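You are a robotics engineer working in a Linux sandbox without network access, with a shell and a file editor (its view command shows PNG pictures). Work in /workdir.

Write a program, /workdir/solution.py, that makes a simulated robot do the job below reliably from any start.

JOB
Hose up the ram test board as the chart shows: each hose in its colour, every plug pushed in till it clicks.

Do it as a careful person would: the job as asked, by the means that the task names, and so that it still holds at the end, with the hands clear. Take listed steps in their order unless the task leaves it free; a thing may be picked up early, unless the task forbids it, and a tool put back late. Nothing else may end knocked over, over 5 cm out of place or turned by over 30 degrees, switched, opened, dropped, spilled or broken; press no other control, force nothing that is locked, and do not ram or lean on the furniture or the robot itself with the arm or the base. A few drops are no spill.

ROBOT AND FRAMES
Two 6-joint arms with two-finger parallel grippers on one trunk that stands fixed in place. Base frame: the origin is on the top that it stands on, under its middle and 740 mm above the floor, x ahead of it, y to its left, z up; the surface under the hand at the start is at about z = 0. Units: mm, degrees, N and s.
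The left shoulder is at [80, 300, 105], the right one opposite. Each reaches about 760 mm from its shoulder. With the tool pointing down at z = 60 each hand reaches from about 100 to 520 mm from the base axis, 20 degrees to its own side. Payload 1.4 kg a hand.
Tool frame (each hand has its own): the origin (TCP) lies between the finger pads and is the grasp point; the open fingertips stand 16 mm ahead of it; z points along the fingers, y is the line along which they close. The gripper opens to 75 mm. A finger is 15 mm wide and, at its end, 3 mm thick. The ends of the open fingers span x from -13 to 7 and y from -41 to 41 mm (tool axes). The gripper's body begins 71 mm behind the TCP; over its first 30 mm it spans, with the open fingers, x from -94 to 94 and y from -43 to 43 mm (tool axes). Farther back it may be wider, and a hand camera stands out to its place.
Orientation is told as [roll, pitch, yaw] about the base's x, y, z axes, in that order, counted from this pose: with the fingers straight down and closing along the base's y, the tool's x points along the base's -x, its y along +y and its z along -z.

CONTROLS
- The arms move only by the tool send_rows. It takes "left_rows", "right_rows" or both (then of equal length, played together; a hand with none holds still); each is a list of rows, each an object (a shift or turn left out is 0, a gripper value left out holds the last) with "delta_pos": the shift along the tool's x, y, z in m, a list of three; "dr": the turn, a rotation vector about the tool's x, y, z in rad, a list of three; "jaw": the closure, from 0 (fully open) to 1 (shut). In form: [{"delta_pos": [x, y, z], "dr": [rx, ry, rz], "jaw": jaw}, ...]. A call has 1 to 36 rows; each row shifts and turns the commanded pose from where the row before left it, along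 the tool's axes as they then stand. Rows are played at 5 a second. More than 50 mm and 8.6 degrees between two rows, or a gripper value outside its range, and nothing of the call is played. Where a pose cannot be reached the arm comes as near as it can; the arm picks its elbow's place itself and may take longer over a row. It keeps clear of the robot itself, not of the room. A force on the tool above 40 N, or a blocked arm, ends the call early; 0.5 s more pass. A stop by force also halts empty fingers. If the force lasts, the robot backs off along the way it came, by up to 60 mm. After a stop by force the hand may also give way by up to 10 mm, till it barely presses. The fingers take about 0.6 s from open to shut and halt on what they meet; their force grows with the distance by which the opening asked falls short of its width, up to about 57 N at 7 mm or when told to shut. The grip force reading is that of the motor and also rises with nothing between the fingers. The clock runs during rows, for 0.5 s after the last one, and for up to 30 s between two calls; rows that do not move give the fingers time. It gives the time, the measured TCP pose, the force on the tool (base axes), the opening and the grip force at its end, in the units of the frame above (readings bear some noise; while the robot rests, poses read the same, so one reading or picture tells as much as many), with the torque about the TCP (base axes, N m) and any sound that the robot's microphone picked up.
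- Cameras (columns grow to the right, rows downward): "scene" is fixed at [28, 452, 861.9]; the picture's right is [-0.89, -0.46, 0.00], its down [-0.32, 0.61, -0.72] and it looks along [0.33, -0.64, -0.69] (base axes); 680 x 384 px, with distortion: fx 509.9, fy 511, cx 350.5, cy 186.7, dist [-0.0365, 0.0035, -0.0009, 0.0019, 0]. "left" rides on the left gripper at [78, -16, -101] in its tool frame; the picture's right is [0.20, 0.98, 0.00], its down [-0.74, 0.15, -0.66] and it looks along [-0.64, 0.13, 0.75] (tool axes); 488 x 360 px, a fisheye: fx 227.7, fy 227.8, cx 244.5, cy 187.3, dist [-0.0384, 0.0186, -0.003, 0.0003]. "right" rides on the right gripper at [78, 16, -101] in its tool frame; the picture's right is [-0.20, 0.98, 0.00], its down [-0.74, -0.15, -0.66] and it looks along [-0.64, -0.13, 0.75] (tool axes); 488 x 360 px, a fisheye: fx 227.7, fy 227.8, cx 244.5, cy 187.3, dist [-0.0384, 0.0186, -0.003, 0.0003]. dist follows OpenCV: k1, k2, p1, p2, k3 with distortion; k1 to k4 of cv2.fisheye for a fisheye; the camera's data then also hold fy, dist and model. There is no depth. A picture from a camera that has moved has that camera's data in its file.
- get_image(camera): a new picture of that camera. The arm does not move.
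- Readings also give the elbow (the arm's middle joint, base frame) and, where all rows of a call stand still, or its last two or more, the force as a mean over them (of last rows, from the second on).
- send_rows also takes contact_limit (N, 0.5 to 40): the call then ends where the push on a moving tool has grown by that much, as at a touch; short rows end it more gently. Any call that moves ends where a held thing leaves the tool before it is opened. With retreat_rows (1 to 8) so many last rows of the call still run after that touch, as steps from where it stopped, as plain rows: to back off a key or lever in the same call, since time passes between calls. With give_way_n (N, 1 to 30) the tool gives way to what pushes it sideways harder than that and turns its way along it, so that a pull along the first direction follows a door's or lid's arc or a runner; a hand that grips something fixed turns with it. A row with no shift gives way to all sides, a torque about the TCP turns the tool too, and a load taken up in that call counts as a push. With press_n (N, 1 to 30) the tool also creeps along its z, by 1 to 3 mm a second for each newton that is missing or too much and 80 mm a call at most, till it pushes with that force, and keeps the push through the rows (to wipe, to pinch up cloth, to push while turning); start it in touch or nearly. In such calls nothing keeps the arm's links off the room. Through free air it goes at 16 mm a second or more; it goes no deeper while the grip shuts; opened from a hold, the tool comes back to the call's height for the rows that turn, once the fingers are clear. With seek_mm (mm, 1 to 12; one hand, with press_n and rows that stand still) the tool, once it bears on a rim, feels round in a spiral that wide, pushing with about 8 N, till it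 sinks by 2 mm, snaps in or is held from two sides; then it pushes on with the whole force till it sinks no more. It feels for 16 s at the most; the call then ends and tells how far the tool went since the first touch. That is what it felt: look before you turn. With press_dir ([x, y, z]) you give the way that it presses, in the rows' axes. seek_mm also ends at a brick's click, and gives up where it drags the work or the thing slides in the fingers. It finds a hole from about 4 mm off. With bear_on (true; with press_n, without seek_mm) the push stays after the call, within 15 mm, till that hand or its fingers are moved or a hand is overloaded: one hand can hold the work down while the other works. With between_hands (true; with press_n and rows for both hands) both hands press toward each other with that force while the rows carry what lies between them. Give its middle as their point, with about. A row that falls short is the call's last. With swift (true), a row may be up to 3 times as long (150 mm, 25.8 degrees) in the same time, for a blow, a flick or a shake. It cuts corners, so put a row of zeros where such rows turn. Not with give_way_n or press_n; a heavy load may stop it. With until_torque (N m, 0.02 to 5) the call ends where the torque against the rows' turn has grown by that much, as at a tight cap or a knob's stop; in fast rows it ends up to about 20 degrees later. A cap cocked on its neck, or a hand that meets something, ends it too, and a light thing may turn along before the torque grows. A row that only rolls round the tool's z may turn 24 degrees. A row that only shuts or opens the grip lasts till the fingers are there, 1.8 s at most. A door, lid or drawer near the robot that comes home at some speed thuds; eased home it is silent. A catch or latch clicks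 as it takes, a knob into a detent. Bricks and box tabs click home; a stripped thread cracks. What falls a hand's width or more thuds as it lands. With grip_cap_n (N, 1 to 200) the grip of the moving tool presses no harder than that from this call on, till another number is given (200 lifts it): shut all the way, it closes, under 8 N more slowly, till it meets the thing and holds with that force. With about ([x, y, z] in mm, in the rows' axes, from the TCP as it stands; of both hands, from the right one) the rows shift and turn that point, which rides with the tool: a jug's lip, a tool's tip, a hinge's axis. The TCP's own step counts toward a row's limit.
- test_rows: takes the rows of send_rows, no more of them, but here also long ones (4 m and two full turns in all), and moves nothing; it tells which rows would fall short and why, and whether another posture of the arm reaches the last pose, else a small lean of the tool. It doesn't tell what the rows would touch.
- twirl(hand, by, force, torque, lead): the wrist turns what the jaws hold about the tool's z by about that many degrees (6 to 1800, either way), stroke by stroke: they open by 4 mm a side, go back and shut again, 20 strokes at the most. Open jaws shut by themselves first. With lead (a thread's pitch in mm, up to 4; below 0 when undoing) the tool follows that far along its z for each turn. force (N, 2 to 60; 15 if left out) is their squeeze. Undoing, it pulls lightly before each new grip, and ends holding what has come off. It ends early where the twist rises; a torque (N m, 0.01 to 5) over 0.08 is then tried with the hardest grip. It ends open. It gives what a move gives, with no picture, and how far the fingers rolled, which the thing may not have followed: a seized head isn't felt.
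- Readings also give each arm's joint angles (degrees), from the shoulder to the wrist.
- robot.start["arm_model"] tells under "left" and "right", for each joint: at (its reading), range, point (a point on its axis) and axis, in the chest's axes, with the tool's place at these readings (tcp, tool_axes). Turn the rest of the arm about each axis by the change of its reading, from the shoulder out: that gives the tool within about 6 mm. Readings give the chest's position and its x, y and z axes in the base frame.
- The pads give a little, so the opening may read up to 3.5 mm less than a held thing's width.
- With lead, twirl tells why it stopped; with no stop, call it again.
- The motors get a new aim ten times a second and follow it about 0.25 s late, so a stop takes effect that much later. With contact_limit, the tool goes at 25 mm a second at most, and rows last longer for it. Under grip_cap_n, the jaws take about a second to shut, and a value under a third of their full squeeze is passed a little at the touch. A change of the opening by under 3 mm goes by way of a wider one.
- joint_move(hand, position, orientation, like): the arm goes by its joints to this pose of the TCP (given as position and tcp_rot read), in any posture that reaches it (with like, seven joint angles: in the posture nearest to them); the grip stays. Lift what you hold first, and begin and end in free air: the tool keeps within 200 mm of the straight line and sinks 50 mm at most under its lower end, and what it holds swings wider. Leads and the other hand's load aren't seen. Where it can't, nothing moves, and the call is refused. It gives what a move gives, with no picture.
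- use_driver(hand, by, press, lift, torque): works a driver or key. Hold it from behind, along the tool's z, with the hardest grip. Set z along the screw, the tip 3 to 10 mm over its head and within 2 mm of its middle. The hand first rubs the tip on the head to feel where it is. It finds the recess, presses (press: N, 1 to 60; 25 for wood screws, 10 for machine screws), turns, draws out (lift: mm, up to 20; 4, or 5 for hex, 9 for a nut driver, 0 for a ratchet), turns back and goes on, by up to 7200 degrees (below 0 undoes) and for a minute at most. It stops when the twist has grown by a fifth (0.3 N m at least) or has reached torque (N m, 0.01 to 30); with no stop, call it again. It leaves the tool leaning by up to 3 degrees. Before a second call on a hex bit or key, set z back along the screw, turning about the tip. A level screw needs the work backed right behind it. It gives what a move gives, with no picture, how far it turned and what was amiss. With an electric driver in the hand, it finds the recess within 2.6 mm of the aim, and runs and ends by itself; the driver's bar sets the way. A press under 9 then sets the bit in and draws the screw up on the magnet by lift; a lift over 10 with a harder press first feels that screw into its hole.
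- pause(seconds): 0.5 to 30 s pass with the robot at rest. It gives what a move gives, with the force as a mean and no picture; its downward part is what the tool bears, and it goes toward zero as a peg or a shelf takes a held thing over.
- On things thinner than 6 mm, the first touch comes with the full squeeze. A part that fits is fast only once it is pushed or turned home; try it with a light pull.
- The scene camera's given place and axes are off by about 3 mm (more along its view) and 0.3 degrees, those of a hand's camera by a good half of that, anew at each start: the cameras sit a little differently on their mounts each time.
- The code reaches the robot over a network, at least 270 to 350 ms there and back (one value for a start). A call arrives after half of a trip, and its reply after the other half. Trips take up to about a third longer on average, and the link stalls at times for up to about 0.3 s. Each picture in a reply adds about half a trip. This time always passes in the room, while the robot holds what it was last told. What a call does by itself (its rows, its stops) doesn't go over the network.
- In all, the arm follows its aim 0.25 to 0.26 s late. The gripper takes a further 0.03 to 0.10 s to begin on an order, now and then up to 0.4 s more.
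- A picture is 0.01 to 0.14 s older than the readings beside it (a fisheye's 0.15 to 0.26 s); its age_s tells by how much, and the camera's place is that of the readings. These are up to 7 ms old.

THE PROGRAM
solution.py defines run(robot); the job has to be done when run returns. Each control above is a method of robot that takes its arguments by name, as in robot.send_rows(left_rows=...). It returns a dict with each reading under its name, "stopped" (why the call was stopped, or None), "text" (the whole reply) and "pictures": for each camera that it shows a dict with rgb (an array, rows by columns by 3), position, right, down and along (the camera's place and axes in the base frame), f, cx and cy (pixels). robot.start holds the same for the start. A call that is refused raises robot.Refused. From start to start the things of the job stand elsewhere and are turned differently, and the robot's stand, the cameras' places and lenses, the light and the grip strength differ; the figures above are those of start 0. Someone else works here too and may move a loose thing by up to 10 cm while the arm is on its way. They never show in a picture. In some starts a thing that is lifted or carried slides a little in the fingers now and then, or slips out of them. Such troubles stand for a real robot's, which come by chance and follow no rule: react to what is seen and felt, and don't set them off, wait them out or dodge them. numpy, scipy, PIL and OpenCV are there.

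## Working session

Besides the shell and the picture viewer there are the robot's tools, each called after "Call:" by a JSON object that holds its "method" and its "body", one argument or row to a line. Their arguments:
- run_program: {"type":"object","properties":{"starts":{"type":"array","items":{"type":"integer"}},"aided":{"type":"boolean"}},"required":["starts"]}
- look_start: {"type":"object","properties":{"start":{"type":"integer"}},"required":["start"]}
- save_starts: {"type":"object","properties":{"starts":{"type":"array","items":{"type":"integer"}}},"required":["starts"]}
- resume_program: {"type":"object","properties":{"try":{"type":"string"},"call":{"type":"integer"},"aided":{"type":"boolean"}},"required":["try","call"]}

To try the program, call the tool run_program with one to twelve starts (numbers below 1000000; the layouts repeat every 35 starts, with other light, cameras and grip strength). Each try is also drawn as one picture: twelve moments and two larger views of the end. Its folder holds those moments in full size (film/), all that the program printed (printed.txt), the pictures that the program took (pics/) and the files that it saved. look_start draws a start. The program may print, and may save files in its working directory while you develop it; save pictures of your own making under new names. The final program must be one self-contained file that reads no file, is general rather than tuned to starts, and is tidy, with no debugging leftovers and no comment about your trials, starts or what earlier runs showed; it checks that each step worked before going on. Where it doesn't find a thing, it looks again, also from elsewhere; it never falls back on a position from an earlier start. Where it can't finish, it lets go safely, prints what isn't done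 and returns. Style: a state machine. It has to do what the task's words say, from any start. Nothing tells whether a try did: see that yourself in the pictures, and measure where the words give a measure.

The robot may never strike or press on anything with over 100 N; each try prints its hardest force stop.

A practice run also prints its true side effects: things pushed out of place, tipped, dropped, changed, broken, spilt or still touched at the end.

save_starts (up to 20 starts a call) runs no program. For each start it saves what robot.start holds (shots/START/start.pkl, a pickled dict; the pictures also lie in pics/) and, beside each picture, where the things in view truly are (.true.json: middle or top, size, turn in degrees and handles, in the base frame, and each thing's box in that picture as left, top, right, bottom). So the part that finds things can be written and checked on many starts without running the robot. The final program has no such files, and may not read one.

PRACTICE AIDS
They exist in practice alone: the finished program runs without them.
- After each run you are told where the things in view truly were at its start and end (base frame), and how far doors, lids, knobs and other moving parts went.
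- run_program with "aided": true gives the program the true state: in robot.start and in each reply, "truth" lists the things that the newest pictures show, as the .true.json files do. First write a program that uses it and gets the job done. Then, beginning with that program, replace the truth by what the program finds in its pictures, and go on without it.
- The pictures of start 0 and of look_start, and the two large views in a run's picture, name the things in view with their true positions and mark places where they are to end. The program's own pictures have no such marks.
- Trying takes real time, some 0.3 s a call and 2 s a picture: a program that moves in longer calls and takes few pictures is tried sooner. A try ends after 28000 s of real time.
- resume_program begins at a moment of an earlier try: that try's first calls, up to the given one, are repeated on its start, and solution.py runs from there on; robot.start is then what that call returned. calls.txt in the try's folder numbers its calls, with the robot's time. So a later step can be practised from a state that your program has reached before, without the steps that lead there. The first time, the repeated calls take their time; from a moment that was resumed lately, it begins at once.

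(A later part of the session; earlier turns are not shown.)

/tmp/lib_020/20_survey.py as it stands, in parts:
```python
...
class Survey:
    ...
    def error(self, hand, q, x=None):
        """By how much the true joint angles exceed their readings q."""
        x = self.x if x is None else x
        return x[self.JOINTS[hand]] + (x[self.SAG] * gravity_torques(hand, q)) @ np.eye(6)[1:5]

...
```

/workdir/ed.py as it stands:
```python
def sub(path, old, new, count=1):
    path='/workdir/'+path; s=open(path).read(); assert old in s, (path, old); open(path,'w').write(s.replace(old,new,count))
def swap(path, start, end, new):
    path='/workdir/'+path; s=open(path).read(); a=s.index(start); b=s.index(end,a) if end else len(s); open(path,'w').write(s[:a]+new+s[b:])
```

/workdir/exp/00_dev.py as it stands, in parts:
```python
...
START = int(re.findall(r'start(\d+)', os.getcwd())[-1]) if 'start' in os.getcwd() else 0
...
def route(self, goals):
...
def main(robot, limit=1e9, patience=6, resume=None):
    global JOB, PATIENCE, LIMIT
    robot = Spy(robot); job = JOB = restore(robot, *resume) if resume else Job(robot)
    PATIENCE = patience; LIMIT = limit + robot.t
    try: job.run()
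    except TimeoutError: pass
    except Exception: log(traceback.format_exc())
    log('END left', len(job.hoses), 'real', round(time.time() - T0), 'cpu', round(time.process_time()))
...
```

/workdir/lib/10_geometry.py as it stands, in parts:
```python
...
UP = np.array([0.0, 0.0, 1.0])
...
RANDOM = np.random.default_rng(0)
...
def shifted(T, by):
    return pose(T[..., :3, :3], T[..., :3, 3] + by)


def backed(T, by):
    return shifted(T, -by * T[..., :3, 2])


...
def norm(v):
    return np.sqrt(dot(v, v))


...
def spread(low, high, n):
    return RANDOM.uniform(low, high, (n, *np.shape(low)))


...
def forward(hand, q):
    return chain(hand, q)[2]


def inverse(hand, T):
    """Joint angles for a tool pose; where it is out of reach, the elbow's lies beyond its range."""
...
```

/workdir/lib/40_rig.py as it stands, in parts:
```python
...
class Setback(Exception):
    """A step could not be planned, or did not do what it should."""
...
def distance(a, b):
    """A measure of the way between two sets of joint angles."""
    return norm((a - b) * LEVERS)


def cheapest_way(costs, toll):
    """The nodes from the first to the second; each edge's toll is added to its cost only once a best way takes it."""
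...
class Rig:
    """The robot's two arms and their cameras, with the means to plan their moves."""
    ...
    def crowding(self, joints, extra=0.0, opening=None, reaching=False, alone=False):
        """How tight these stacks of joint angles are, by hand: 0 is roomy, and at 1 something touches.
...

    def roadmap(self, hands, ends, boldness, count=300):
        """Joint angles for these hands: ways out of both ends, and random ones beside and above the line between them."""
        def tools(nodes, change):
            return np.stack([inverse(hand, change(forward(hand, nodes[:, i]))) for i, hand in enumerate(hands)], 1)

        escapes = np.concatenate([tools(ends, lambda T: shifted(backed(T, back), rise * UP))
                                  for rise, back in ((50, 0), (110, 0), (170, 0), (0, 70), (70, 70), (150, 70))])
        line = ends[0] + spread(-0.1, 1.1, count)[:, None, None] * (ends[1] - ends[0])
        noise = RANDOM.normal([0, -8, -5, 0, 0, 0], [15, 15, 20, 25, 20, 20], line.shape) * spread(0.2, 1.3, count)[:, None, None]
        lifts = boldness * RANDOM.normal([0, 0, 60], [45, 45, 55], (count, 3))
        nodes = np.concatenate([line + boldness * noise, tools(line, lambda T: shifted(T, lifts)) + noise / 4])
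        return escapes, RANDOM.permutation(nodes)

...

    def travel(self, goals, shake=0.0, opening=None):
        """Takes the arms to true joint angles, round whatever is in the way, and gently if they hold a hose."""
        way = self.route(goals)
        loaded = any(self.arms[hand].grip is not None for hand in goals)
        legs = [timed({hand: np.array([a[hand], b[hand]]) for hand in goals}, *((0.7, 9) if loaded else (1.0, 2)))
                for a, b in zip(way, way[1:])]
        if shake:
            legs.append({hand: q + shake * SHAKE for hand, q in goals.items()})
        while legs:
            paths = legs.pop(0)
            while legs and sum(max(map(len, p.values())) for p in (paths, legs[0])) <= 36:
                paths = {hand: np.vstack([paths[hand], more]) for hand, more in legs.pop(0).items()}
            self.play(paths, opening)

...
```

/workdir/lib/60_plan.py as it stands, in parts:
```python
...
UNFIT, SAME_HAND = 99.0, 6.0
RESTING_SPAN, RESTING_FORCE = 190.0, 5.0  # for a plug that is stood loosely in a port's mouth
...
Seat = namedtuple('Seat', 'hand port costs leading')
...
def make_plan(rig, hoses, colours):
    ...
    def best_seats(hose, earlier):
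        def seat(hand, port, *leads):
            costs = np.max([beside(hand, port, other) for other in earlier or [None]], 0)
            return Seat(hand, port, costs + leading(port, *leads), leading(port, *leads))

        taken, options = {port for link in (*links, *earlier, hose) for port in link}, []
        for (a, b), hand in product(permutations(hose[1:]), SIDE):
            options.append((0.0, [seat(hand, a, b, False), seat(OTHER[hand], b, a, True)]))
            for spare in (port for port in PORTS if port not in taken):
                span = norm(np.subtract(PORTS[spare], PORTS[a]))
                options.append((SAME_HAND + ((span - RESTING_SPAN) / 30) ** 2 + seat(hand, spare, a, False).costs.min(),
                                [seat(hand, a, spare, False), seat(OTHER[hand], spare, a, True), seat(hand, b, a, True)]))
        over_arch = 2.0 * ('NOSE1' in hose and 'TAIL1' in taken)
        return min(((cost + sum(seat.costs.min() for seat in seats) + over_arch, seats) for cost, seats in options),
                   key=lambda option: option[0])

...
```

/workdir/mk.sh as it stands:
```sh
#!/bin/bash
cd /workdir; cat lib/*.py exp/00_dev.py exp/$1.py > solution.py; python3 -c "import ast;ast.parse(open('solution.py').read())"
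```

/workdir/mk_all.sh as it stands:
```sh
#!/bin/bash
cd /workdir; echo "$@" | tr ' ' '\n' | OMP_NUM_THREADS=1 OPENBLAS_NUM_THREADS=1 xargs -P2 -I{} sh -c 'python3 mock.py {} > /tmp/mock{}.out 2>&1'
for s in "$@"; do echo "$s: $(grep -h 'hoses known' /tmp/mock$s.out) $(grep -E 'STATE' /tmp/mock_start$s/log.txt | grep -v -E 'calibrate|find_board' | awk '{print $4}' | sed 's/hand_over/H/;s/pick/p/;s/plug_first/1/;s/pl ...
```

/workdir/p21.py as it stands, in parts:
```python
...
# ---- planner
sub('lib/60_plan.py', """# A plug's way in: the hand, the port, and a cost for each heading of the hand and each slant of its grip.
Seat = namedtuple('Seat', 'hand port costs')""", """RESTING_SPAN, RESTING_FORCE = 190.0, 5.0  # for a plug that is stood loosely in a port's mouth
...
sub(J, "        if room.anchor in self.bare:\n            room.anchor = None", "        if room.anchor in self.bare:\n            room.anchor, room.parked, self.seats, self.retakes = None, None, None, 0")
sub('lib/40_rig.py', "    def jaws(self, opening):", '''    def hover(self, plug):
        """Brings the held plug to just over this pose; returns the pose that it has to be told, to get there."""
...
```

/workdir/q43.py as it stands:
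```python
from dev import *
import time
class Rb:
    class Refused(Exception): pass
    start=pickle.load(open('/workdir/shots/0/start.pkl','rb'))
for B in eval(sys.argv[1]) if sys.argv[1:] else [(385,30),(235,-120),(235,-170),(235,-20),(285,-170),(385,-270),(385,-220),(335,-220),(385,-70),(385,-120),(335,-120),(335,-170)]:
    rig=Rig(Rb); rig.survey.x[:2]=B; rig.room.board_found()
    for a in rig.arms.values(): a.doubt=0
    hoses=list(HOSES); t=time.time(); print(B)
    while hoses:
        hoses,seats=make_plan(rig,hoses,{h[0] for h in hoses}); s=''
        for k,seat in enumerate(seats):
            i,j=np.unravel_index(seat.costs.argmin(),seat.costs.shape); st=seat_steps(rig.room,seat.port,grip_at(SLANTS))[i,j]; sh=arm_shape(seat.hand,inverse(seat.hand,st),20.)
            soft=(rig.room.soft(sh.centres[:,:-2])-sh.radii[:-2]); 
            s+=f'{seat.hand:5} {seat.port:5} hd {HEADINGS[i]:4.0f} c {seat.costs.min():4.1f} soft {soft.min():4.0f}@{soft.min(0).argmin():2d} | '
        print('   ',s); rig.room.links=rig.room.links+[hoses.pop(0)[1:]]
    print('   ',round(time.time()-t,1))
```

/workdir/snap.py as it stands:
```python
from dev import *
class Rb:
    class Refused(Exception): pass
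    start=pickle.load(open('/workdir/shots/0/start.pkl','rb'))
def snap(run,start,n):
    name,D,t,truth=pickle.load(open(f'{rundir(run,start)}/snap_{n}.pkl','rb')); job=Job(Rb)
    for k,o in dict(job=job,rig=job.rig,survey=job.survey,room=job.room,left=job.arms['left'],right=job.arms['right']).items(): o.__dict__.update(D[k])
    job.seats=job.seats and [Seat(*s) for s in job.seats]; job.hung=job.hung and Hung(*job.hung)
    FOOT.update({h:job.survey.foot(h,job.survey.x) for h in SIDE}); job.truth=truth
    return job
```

```bash
cd /workdir; python3 - <<'E'
from ed import *
sub('lib/60_plan.py', """        return min(((cost + sum(seat.costs.min() for seat in seats) + over_arch, seats) for cost, seats in options),
                   key=lambda option: option[0])""", """        totals = [cost + sum(c + c * c / 16 for c in (seat.costs.min() for seat in seats)) for cost, seats in options]
        return min(totals) + over_arch, options[np.argmin(totals)][1]""")
E
(OMP_NUM_THREADS=1 python3 q43.py "[(230,-120),(228,-166),(242,-22),(284,-169),(338,-122),(383,-70)]" > /tmp/a.txt &  OMP_NUM_THREADS=1 python3 q43.py "[(385,-270),(385,-215),(340,-226),(385,30),(336,-166),(380,-120)]" > /tmp/b.txt; wait); cat /tmp/a.txt /tmp/b.txt | sed 's/ soft *[-0-9]*@ *[0-9]*//g'
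```

```text
(230, -120)
    right NOSE2 hd   65 c  1.2 | left  B2    hd  -55 c  0.2 | 
    left  TAIL2 hd  -75 c  1.7 | right NOSE1 hd   10 c  2.4 | left  A2    hd  -70 c  1.4 | 
    left  TAIL1 hd  -75 c  0.6 | right A1    hd   10 c  2.8 | 
    right NOSE1 hd   10 c  3.7 | left  B1    hd  -15 c  4.0 | 
    left  P     hd  -55 c  2.4 | right OUT   hd   45 c  6.0 | 
    16.8
(228, -166)
    right NOSE2 hd   55 c  2.1 | left  B2    hd  -75 c  2.9 | 
    left  TAIL2 hd  -75 c  1.7 | right NOSE1 hd   10 c  2.4 | left  A2    hd  -65 c  1.4 | 
    right TAIL1 hd  -25 c  5.4 | left  A1    hd  -70 c  0.4 | 
    right NOSE1 hd   10 c  3.7 | left  B1    hd  -25 c  4.4 | 
    left  OUT   hd -100 c  0.0 | right P     hd   10 c  4.8 | 
    14.1
(242, -22)
    left  OUT   hd -100 c  1.7 | right P     hd   45 c  0.4 | 
    left  TAIL1 hd  -75 c  1.6 | right A1    hd   30 c  2.5 | 
    right B1    hd  105 c  1.3 | left  NOSE1 hd  -95 c  0.1 | 
    right TAIL2 hd   75 c  1.7 | left  A2    hd   -5 c  2.7 | 
    right NOSE2 hd   85 c  0.6 | left  B2    hd  -10 c  3.2 | 
    16.3
(284, -169)
    right NOSE2 hd   55 c  1.0 | left  B2    hd  -55 c  0.2 | 
    right TAIL2 hd  -50 c  5.3 | left  A2    hd  -65 c  1.4 | 
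    left  TAIL1 hd  -75 c  0.6 | right A1    hd   -5 c  1.1 | 
    right NOSE1 hd  -30 c  1.3 | left  B1    hd  -25 c  4.4 | 
    left  OUT   hd  -90 c  0.0 | right P     hd    0 c  3.2 | 
    14.6
(338, -122)
    right NOSE2 hd   70 c  0.8 | left  B2    hd  -30 c  0.1 | 
    left  TAIL2 hd  -75 c  0.5 | right A2    hd  -20 c  1.9 | 
    left  TAIL1 hd  -75 c  0.6 | right A1    hd   -5 c  0.0 | 
    left  P     hd  -25 c  2.3 | right OUT   hd   -5 c  0.4 | 
    right B1    hd  -10 c  2.9 | left  NOSE1 hd -105 c  0.0 | 
    15.9
(383, -70)
    right NOSE2 hd   80 c  0.6 | left  B2    hd   -5 c  0.0 | 
    left  TAIL2 hd  -75 c  0.5 | right A2    hd  -25 c  1.6 | 
    left  TAIL1 hd  -75 c  0.6 | right A1    hd   -5 c  0.0 | 
    right P     hd  -15 c  2.6 | left  OUT   hd  -90 c  0.0 | 
    right B1    hd   -5 c  2.7 | left  NOSE1 hd  -95 c  0.1 | 
    16.6
(385, -270)
    right NOSE2 hd   50 c  0.4 | left  A1    hd  -45 c  0.0 | right B2    hd   30 c  0.0 | 
    right TAIL2 hd  -60 c  1.3 | left  A2    hd  -65 c  2.6 | 
    left  TAIL1 hd  -75 c  0.8 | right A1    hd  -35 c  0.1 | 
    right P     hd  -25 c  2.3 | left  OUT   hd  -90 c  0.0 | 
    right B1    hd  -30 c  6.6 | left  NOSE1 hd  -95 c  0.1 | 
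    14.7
(385, -215)
    right NOSE2 hd   60 c  0.9 | left  B2    hd  -65 c  0.7 | 
    left  TAIL2 hd  -75 c  0.6 | right A2    hd  -45 c  1.5 | 
    left  TAIL1 hd  -75 c  0.6 | right A1    hd  -20 c  0.0 | 
    right NOSE1 hd  -35 c  0.5 | left  B1    hd  -20 c  3.5 | 
    right P     hd  -25 c  2.3 | left  OUT   hd  -90 c  0.0 | 
    16.0
(340, -226)
    right NOSE2 hd   50 c  1.0 | left  B2    hd  -65 c  0.5 | 
    left  TAIL2 hd  -75 c  0.5 | right A2    hd  -45 c  1.9 | 
    left  TAIL1 hd  -75 c  0.6 | right A1    hd  -25 c  0.3 | 
    right NOSE1 hd  -35 c  0.5 | left  B1    hd  -30 c  6.0 | 
    right P     hd  -15 c  2.6 | left  OUT   hd  -90 c  0.0 | 
    15.0
(385, 30)
    left  TAIL2 hd  -75 c  0.5 | right A2    hd   20 c  0.0 | 
    left  TAIL1 hd  -75 c  0.6 | right A1    hd   -5 c  0.0 | 
    right NOSE2 hd   95 c  0.5 | left  B2    hd   10 c  1.7 | 
    right P     hd  -10 c  2.8 | left  OUT   hd  -75 c  0.0 | 
    right B1    hd   -5 c  2.7 | left  NOSE1 hd  -85 c  0.1 | 
    16.6
(336, -166)
    right NOSE2 hd   60 c  0.9 | left  B2    hd  -40 c  0.1 | 
    left  TAIL2 hd  -75 c  0.5 | right A2    hd  -30 c  1.9 | 
    left  TAIL1 hd  -75 c  0.6 | right A1    hd  -10 c  0.0 | 
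    left  P     hd  -25 c  2.3 | right OUT   hd  -10 c  0.4 | 
    right B1    hd  -20 c  3.6 | left  NOSE1 hd -110 c  0.0 | 
    16.5
(380, -120)
    right NOSE2 hd   75 c  0.7 | left  B2    hd  -20 c  0.0 | 
    left  TAIL2 hd  -75 c  0.5 | right A2    hd  -30 c  1.6 | 
    left  TAIL1 hd  -75 c  0.6 | right A1    hd   -5 c  0.0 | 
    right P     hd  -20 c  2.5 | left  OUT   hd  -90 c  0.0 | 
    right B1    hd  -10 c  2.9 | left  NOSE1 hd -100 c  0.1 | 
    19.0
```

```bash
cd /workdir; cat > exp/e11.py <<'E'

RESTING_FORCE = {182: 4, 209: 7, 203: 10, 217: 7, 244: 10, 238: 4, 175: 4, 205: 7, 177: 7, 179: 10, 191: 4, 184: 7}.get(START, 5)
if START % 35 not in (7, 34, 28, 0, 30): SAME_HAND = -20; RESTING_SPAN = {177: 110, 179: 160, 191: 210, 184: 190}.get(START, 190)
def run(robot): main(robot, 760, 8)
E
./mk.sh em; time ./mk_all.sh 7 0; FAULT=slip ./mk_all.sh 28 30
```

```text
7:  pHLGH12pHLGH12RT2pHLGH12pHLGH12pH12CF [398 1369] END left 0 real 223 cpu 220
0:  pH12RT2pH12pH12pH12pH12CF [296 986] END left 0 real 97 cpu 97
28:  pH12pH12RT2pHLGH12UPH12pHLGHH12pH12CF [392 1333] END left 0 real 149 cpu 149
      1 SETBACK plug_second the plug has slipped from the left hand line [1739, 1128, 1119, 2041, 995, 971] ['rest', '
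30:  pH12RT2pH112pH12UPH12pH12pHLGH12CF [356 1186] END left 0 real 102 cpu 100
      1 SETBACK plug_first there is no free way for the arm line [1733, 1109, 1899, 1104] ['travel', 'route', 'route']
      1 SETBACK plug_second the plug has slipped from the right hand line [1739, 1128, 1119, 2041, 995, 971] ['rest', 
real	3m43.681s
user	5m14.681s
sys	0m2.776s
```

```bash
cd /workdir; grep -h -B0 "SETBACK" runs/020_start*/log.txt | cut -d' ' -f5- | sed 's/ line.*//' | sort | uniq -c | sort -rn; for f in runs/020_start*/log.txt; do grep -A1 "NO ROUTE" $f | cut -c1-230 | sed "s/^/${f:14:3} /" | grep -v '\-\-$' | head -8; done
```

```text
     71 --
     19 SETBACK unplug there is no place for both hands over the board
     10 SETBACK hand_over there is no free way for the arm
      6 SETBACK plug_second there is no way to the port
      5 SETBACK hand_over the fingers did not shut on the plug alone
      5 SETBACK hand_over the blue plug has moved
      3 SETBACK plug_second the plug does not go into B2
      3 SETBACK pick the fingers did not shut on the plug alone
      3 SETBACK hand_over the orange plug has moved
      2 SETBACK plug_second the plug has slipped from the right hand
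      2 SETBACK plug_first the plug has slipped from the right hand
      2 SETBACK hand_over the plug has slipped from the left hand
      2 SETBACK hand_over the orange plug is not where it was expected
      2 SETBACK hand_over the black plug has moved
      1 SETBACK unplug the plug has slipped from the left hand
      1 SETBACK plug_second the plug has slipped from the left hand
      1 SETBACK plug_first a pose is out of reach
      1 SETBACK pick the orange plug is not where it was expected
      1 SETBACK pick the black plug is not where it was expected
      1 SETBACK pick a move was cut short
      1 SETBACK hand_over the black plug is not where it was expected
      1 SETBACK find_board the board is not in sight
133 [354 1449] NO ROUTE from right [ 46.  26.  49.  79.  48. -57.] tcp [305.  68. 250.] slack 9; crowd 0.63 hose 0.63 cramp 0.16 
133    to right [ 87.  36. 109. -60. 173. -85.] tcp [260. 103. 148.] slack 5; crowd 0.62 hose -0.00 cramp 0.62
133 [399 1645] NO ROUTE from soft -12@8 right [ 92.   6. 105.  59. 157. -10.] tcp [212. -21. 196.] slack 21; crowd 0.59 hose -0.00 cramp -1.32 
133    to right [-45. -24. 120.  37.  90.   0.] tcp [ 283. -523.  182.] slack 51; crowd 0.00 hose -0.00 cramp -2.87
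133 [567 2363] NO ROUTE from right [-36. -34. 127.  35.  90.   0.] tcp [ 295. -470.  188.] slack 48; crowd 0.00 hose -0.00 cramp -1.96 
133    to right [ 96. -49. 123.  65.  62. -64.] tcp [   3. -127.  207.] slack 23; crowd 0.00 hose -0.00 cramp -0.28
168 [135 517] NO ROUTE from right [147.   6. 128.  82. 142. -40.] tcp [ 24. -98. 133.] slack 6; crowd 0.50 hose 0.11 cramp 0.50 
168    to right [-35. -26. 127.  35.  90.   0.] tcp [ 305. -472.  146.] slack 48; crowd 0.00 hose 0.00 cramp -1.98
168 [135 517] NO ROUTE from right [147.   6. 128.  82. 142. -40.] tcp [ 24. -98. 133.] slack 6; crowd 0.50 hose 0.11 cramp 0.50 
168    to right [-37. -28. 123.  35.  90.   0.] tcp [ 308. -482.  185.] slack 52; crowd 0.00 hose 0.00 cramp -2.69
168 [135 517] NO ROUTE from right [147.   6. 128.  82. 142. -40.] tcp [ 24. -98. 133.] slack 6; crowd 0.50 hose 0.11 cramp 0.50 
168    to right [-32. -38. 128.  39.  90.   0.] tcp [ 288. -439.  180.] slack 47; crowd 0.00 hose 0.00 cramp -1.09
168 [135 517] NO ROUTE from right [147.   6. 128.  82. 142. -40.] tcp [ 24. -98. 133.] slack 6; crowd 0.50 hose 0.11 cramp 0.50 
168    to right [-31. -23. 131.  42.  90.   0.] tcp [ 281. -432.   97.] slack 44; crowd 0.00 hose 0.00 cramp -0.42grep: warning: stray \ before -
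grep: warning: stray \ before -
grep: warning: stray \ before -
grep: warning: stray \ before -
grep: warning: stray \ before -
grep: warning: stray \ before -
grep: warning: stray \ before -
grep: warning: stray \ before -
grep: warning: stray \ before -
grep: warning: stray \ before -
grep: warning: stray \ before -
grep: warning: stray \ before -
```

```bash
cd /workdir; ls runs/020_start168/snap_* | head -40 | tr '\n' ' ' | sed 's/runs.020_start168.//g'; echo; grep -A5 "NO ROUTE" runs/020_start168/log.txt | head -12 | cut -c1-200;  grep -A4 "NO ROUTE" runs/020_start133/log.txt | cut -c1-200; ls runs/020_start133/snap_{35,39,56}* 
```

```text
snap_101.pkl snap_103.pkl snap_105.pkl snap_116.pkl snap_129.pkl snap_135.pkl snap_150.pkl snap_155.pkl snap_162.pkl snap_175.pkl snap_188.pkl snap_199.pkl snap_213.pkl snap_227.pkl snap_239.pkl snap_273.pkl snap_288.pkl snap_301.pkl snap_312.pkl snap_326.pkl snap_329.pkl snap_331.pkl snap_333.pkl snap_335.pkl snap_337.pkl snap_349.pkl snap_364.pkl snap_369.pkl snap_382.pkl snap_396.pkl snap_409.pkl snap_41.pkl snap_43.pkl snap_445.pkl snap_455.pkl snap_56.pkl snap_68.pkl snap_80.pkl snap_92.pkl snap_94.pkl 
[135 517] NO ROUTE from right [147.   6. 128.  82. 142. -40.] tcp [ 24. -98. 133.] slack 6; crowd 0.50 hose 0.11 cramp 0.50 
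   to right [-35. -26. 127.  35.  90.   0.] tcp [ 305. -472.  146.] slack 48; crowd 0.00 hose 0.00 cramp -1.98
[135 517]    edge 96 arm -8@47 soft 1@23 right [ 61. -20. 138.  51. 124. -18.] tcp [ 241. -199.   81.] slack 37; crowd 2.55 hose 0.15 cramp 1.08
[135 517]    edge 18 right [-27. -47. 148.  18. 105.   4.] tcp [ 283. -456.  143.] slack 27; crowd 0.00 hose 0.00 cramp -0.55
[135 517]   SETBACK hand_over there is no free way for the arm line [1609, 1118, 1099, 1882, 1094] ['rest', 'travel', 'route', 'route']
[135 517] STATE hand_over ('blue', 'TAIL1', 'A1') ['left'] 
[135 517] NO ROUTE from right [147.   6. 128.  82. 142. -40.] tcp [ 24. -98. 133.] slack 6; crowd 0.50 hose 0.11 cramp 0.50 
   to right [-37. -28. 123.  35.  90.   0.] tcp [ 308. -482.  185.] slack 52; crowd 0.00 hose 0.00 cramp -2.69
[135 517]    edge 95 hard -19@0 arm -8@48 soft 9@43 right [ 62. -15. 135.  49.  99. -22.] tcp [ 195. -149.   46.] slack 39; crowd 10.49 hose 0.14 cramp 0.66
[135 517]    edge 18 right [-23. -36. 143.  17.  56.  -4.] tcp [ 352. -324.  147.] slack 32; crowd 0.00 hose 0.00 cramp -1.20
[135 517]   SETBACK hand_over there is no free way for the arm line [1609, 1118, 1099, 1882, 1094] ['rest', 'travel', 'route', 'route']
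[135 517] STATE hand_over ('blue', 'TAIL1', 'A1') ['left'] 
[354 1449] NO ROUTE from right [ 46.  26.  49.  79.  48. -57.] tcp [305.  68. 250.] slack 9; crowd 0.63 hose 0.63 cramp 0.16 
   to right [ 87.  36. 109. -60. 173. -85.] tcp [260. 103. 148.] slack 5; crowd 0.62 hose -0.00 cramp 0.62
[354 1449]    edge 11 right [ 46.  26.  49.  79.  48. -57.] tcp [305.  68. 250.] slack 9; crowd 0.63 hose 0.63 cramp 0.16
[354 1449]    edge 46 right [ 48.  12.  55.  81.  60. -61.] tcp [288.  18. 299.] slack 7; crowd 0.34 hose -0.00 cramp 0.34
[354 1449]    edge 39 arm 5@44 right [ 73.  18. 107. -47. 159. -83.] tcp [352.  57. 277.] slack 19; crowd 2.04 hose 0.83 cramp -1.07
--
[399 1645] NO ROUTE from soft -12@8 right [ 92.   6. 105.  59. 157. -10.] tcp [212. -21. 196.] slack 21; crowd 0.59 hose -0.00 cramp -1.32 
   to right [-45. -24. 120.  37.  90.   0.] tcp [ 283. -523.  182.] slack 51; crowd 0.00 hose -0.00 cramp -2.87
[399 1645]    edge 23 soft -7@8 right [ 86. -11. 108.  54. 153. -30.] tcp [242. -63. 261.] slack 25; crowd 1.06 hose -0.00 cramp -1.17
[399 1645]    edge 68 right [ 79. -28. 110.  48. 148. -50.] tcp [ 261. -119.  322.] slack 30; crowd 0.00 hose -0.00 cramp -1.05
[399 1645]   SETBACK hand_over there is no free way for the arm line [1609, 1118, 1099, 1882, 1094] ['rest', 'travel', 'route', 'route']
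--
[567 2363] NO ROUTE from right [-36. -34. 127.  35.  90.   0.] tcp [ 295. -470.  188.] slack 48; crowd 0.00 hose -0.00 cramp -1.96 
   to right [ 96. -49. 123.  65.  62. -64.] tcp [   3. -127.  207.] slack 23; crowd 0.00 hose -0.00 cramp -0.28
[567 2363]    edge 30 right [-36. -34. 127.  35.  90.   0.] tcp [ 295. -470.  188.] slack 48; crowd 0.00 hose -0.00 cramp -1.96
[567 2363]    edge 31 right [ 60. -45. 101.  77.  66. -47.] tcp [ 113. -146.  289.] slack 11; crowd 0.31 hose -0.00 cramp 0.31
[567 2363]    edge 22 right [ 75. -48. 109.  75.  64. -48.] tcp [  63. -141.  262.] slack 13; crowd 1.31 hose -0.00 cramp 0.27
runs/020_start133/snap_354.pkl
runs/020_start133/snap_399.pkl
runs/020_start133/snap_563.pkl
runs/020_start133/snap_567.pkl
runs/020_start133/snap_568.pkl
```

```bash
cd /workdir; python3 - <<'E'
from ed import *
sub('snap.py',"[Seat(*s) for s in job.seats]","[Seat(*(s+(0,))[:4]) for s in job.seats]")
E
cat > q59.py <<'E'
from snap import *
import time
G=Rig.route.__globals__
cases=[(168,135,[-35,-26,127,35,90,0]),(133,399,[-45,-24,120,37,90,0]),(133,567,[96,-49,123,65,62,-64]),(133,354,[87,36,109,-60,173,-85])]
for st,n,goal in cases:
    job=snap(20,st,n); rig=job.rig; ok=0; t=time.time(); W=[]
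    if n==354: rig.arms['right'].aim=np.array([46,26,49,79,48,-57.])-rig.survey.error('right',np.array([46,26,49,79,48,-57.]))
    for k in range(8):
        try:
            way=rig.route({'right':np.array(goal,float)}); ok+=1
            Q=np.concatenate([np.linspace(a['right'],b['right'],25) for a,b in zip(way,way[1:])]); W.append((len(way),round(float(rig.crowding({'right':Q}).max()),2)))
        except Setback: pass
    print(st,n,rig.arms['right'].goal().round(),ok,round((time.time()-t)/8,1),W)
E
OMP_NUM_THREADS=1 python3 q59.py
```

```text
168 135 [147.   6. 128.  82. 142. -40.] 2 5.7 [(4, 0.5), (6, 0.5)]
133 399 [ 92.   6. 105.  59. 157. -10.] 4 4.4 [(4, 0.95), (5, 0.75), (4, 0.82), (3, 0.59)]
133 567 [-36. -34. 127.  35.  90.   0.] 1 9.4 [(4, 0.7)]
133 354 [ 46.  26.  49.  79.  48. -57.] 0 2.4 []
```

```bash
cd /workdir; cp lib/40_rig.py /tmp/40_rig_old.py; python3 - <<'E'
from ed import *
swap('lib/40_rig.py',"    def roadmap(self","    def travel(self",'''    def roadmap(self, hands, ends, places, boldness):
        """Joint angles for these hands: ways out of both ends, and random ones beside and above these places."""
        def tools(nodes, change):
            return np.stack([inverse(hand, change(forward(hand, nodes[:, i]))) for i, hand in enumerate(hands)], 1)

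        escapes = np.concatenate([tools(ends, lambda T: shifted(backed(T, back), rise * UP))
                                  for rise, back in ((50, 0), (110, 0), (170, 0), (0, 70), (70, 70), (150, 70))])
        noise = RANDOM.normal([0, -8, -5, 0, 0, 0], [15, 15, 20, 25, 20, 20], places.shape)
        noise *= spread(0.2, 1.3, len(places))[:, None, None]
        lifts = boldness * RANDOM.normal([0, 0, 60], [45, 45, 55], (len(places), 3))
        nodes = np.concatenate([places + boldness * noise, tools(places, lambda T: shifted(T, lifts)) + noise / 4])
        return escapes, RANDOM.permutation(nodes)

    def route(self, goals):
        """Waypoints from the present joint angles to the goals: the best way through a lazily checked random roadmap.

        While that way is tight, the roadmap is drawn anew, most densely round its tight places."""
        def tight(nodes, extra=15.0):
            return self.crowding({hand: nodes[:, i] for i, hand in enumerate(goals)}, extra)

        def line(a, b):
            return np.linspace(a, b, int(norm(distance(a, b)) / 2) + 3)

        way = ends = np.array([[self.arms[hand].goal() for hand in goals], list(goals.values())])
        at_ends, places, tolls = tight(ends, 0).max(), line(*ends), {}
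        weights = np.ones(len(places))
        for boldness, enough in ((1.0, 0.6), (1.8, 0.8), (1.2, 0.9), (2.2, 0.9), (0.8, 1.0), (1.5, 1.0)):
            escapes, nodes = self.roadmap(goals, ends, RANDOM.choice(places, 300, p=weights / weights.sum()), boldness)
            nodes = np.concatenate([ends, way[1:-1], escapes[tight(escapes, 0) < 1],
                                    nodes[np.argsort(np.maximum(tight(nodes), 0.4), kind='stable')[:38]]])
            way = nodes[cheapest_way(norm(distance(nodes[:, None], nodes)) + 25,
                                     lambda i, j: 500 * (tight(line(nodes[i], nodes[j])) ** 6).sum())]
            places = np.concatenate([line(a, b) for a, b in zip(way, way[1:])])
            weights = np.maximum(tight(places, 0), 0)
            if weights.max() < max(enough, at_ends + 0.1):
                break
            worst, weights = weights.max(), 0.03 + np.minimum(weights, 1.2) ** 4
        else:
            if worst > max(1, at_ends + 0.2):
                raise Setback('there is no free way for the arm')
        return [dict(zip(goals, node)) for node in way]

''')
sub('lib/40_rig.py',"at_ends, places, tolls = tight(ends, 0).max(), line(*ends), {}","at_ends, places = tight(ends, 0).max(), line(*ends)")
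E
OMP_NUM_THREADS=1 python3 q59.py
```

```text
168 135 [147.   6. 128.  82. 142. -40.] 8 10.7 [(4, 0.5), (5, 0.5), (4, 0.7), (5, 0.5), (5, 0.5), (5, 0.5), (4, 0.5), (4, 0.5)]
133 399 [ 92.   6. 105.  59. 157. -10.] 8 4.5 [(4, 0.59), (4, 0.68), (4, 0.59), (4, 0.59), (3, 0.59), (4, 0.59), (4, 0.59), (4, 0.59)]
133 567 [-36. -34. 127.  35.  90.   0.] 8 12.6 [(4, 0.34), (5, 0.26), (6, 0.42), (5, 0.29), (5, 0.38), (5, 0.22), (4, 0.48), (5, 0.22)]
133 354 [ 46.  26.  49.  79.  48. -57.] 0 8.2 []
```

```bash
cd /workdir; python3 - <<'E'
from ed import *
swap('lib/40_rig.py',"            weights = np.maximum(tight(places, 0), 0)","        return [dict(zip(goals, node))","""            profile = tight(places, 0)
            if profile.max() < max(enough, at_ends + 0.1):
                break
            weights = 0.03 + np.clip(profile, 0, 1.2) ** 4
        if profile.max() > max(1, at_ends + 0.2):
            raise Setback('there is no free way for the arm')
""")
E
cat >> exp/e11.py <<'E'
E
./mk.sh e11; sed -i 's/main(robot, 760, 8)/main(robot, 760, 8)/' exp/e11.py; timeout 200 python3 mock.py 179 | tail -3; grep -E "PLAN|SETB|END|Trace" /tmp/mock_start179/log.txt | cut -c1-200
```

```text
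mock ok 179 765
[40 113] PLAN ['TAIL2', 'NOSE2', 'TAIL1', 'NOSE1', 'OUT'] ['left TAIL2 hd -75 c 0.3', 'right B2 hd 65 c 0.0', 'left A2 hd 0 c 0.0']
[107 325] PLAN ['NOSE2', 'TAIL1', 'NOSE1', 'OUT'] ['right NOSE2 hd 80 c 0.2', 'left A1 hd -45 c 0.0', 'right B2 hd 70 c 0.7']
[173 547] PLAN ['TAIL1', 'NOSE1', 'OUT'] ['left TAIL1 hd -75 c 1.4', 'right OUT hd -10 c 0.1', 'left A1 hd -5 c 0.0']
[238 765] END left 3 real 59 cpu 61
```

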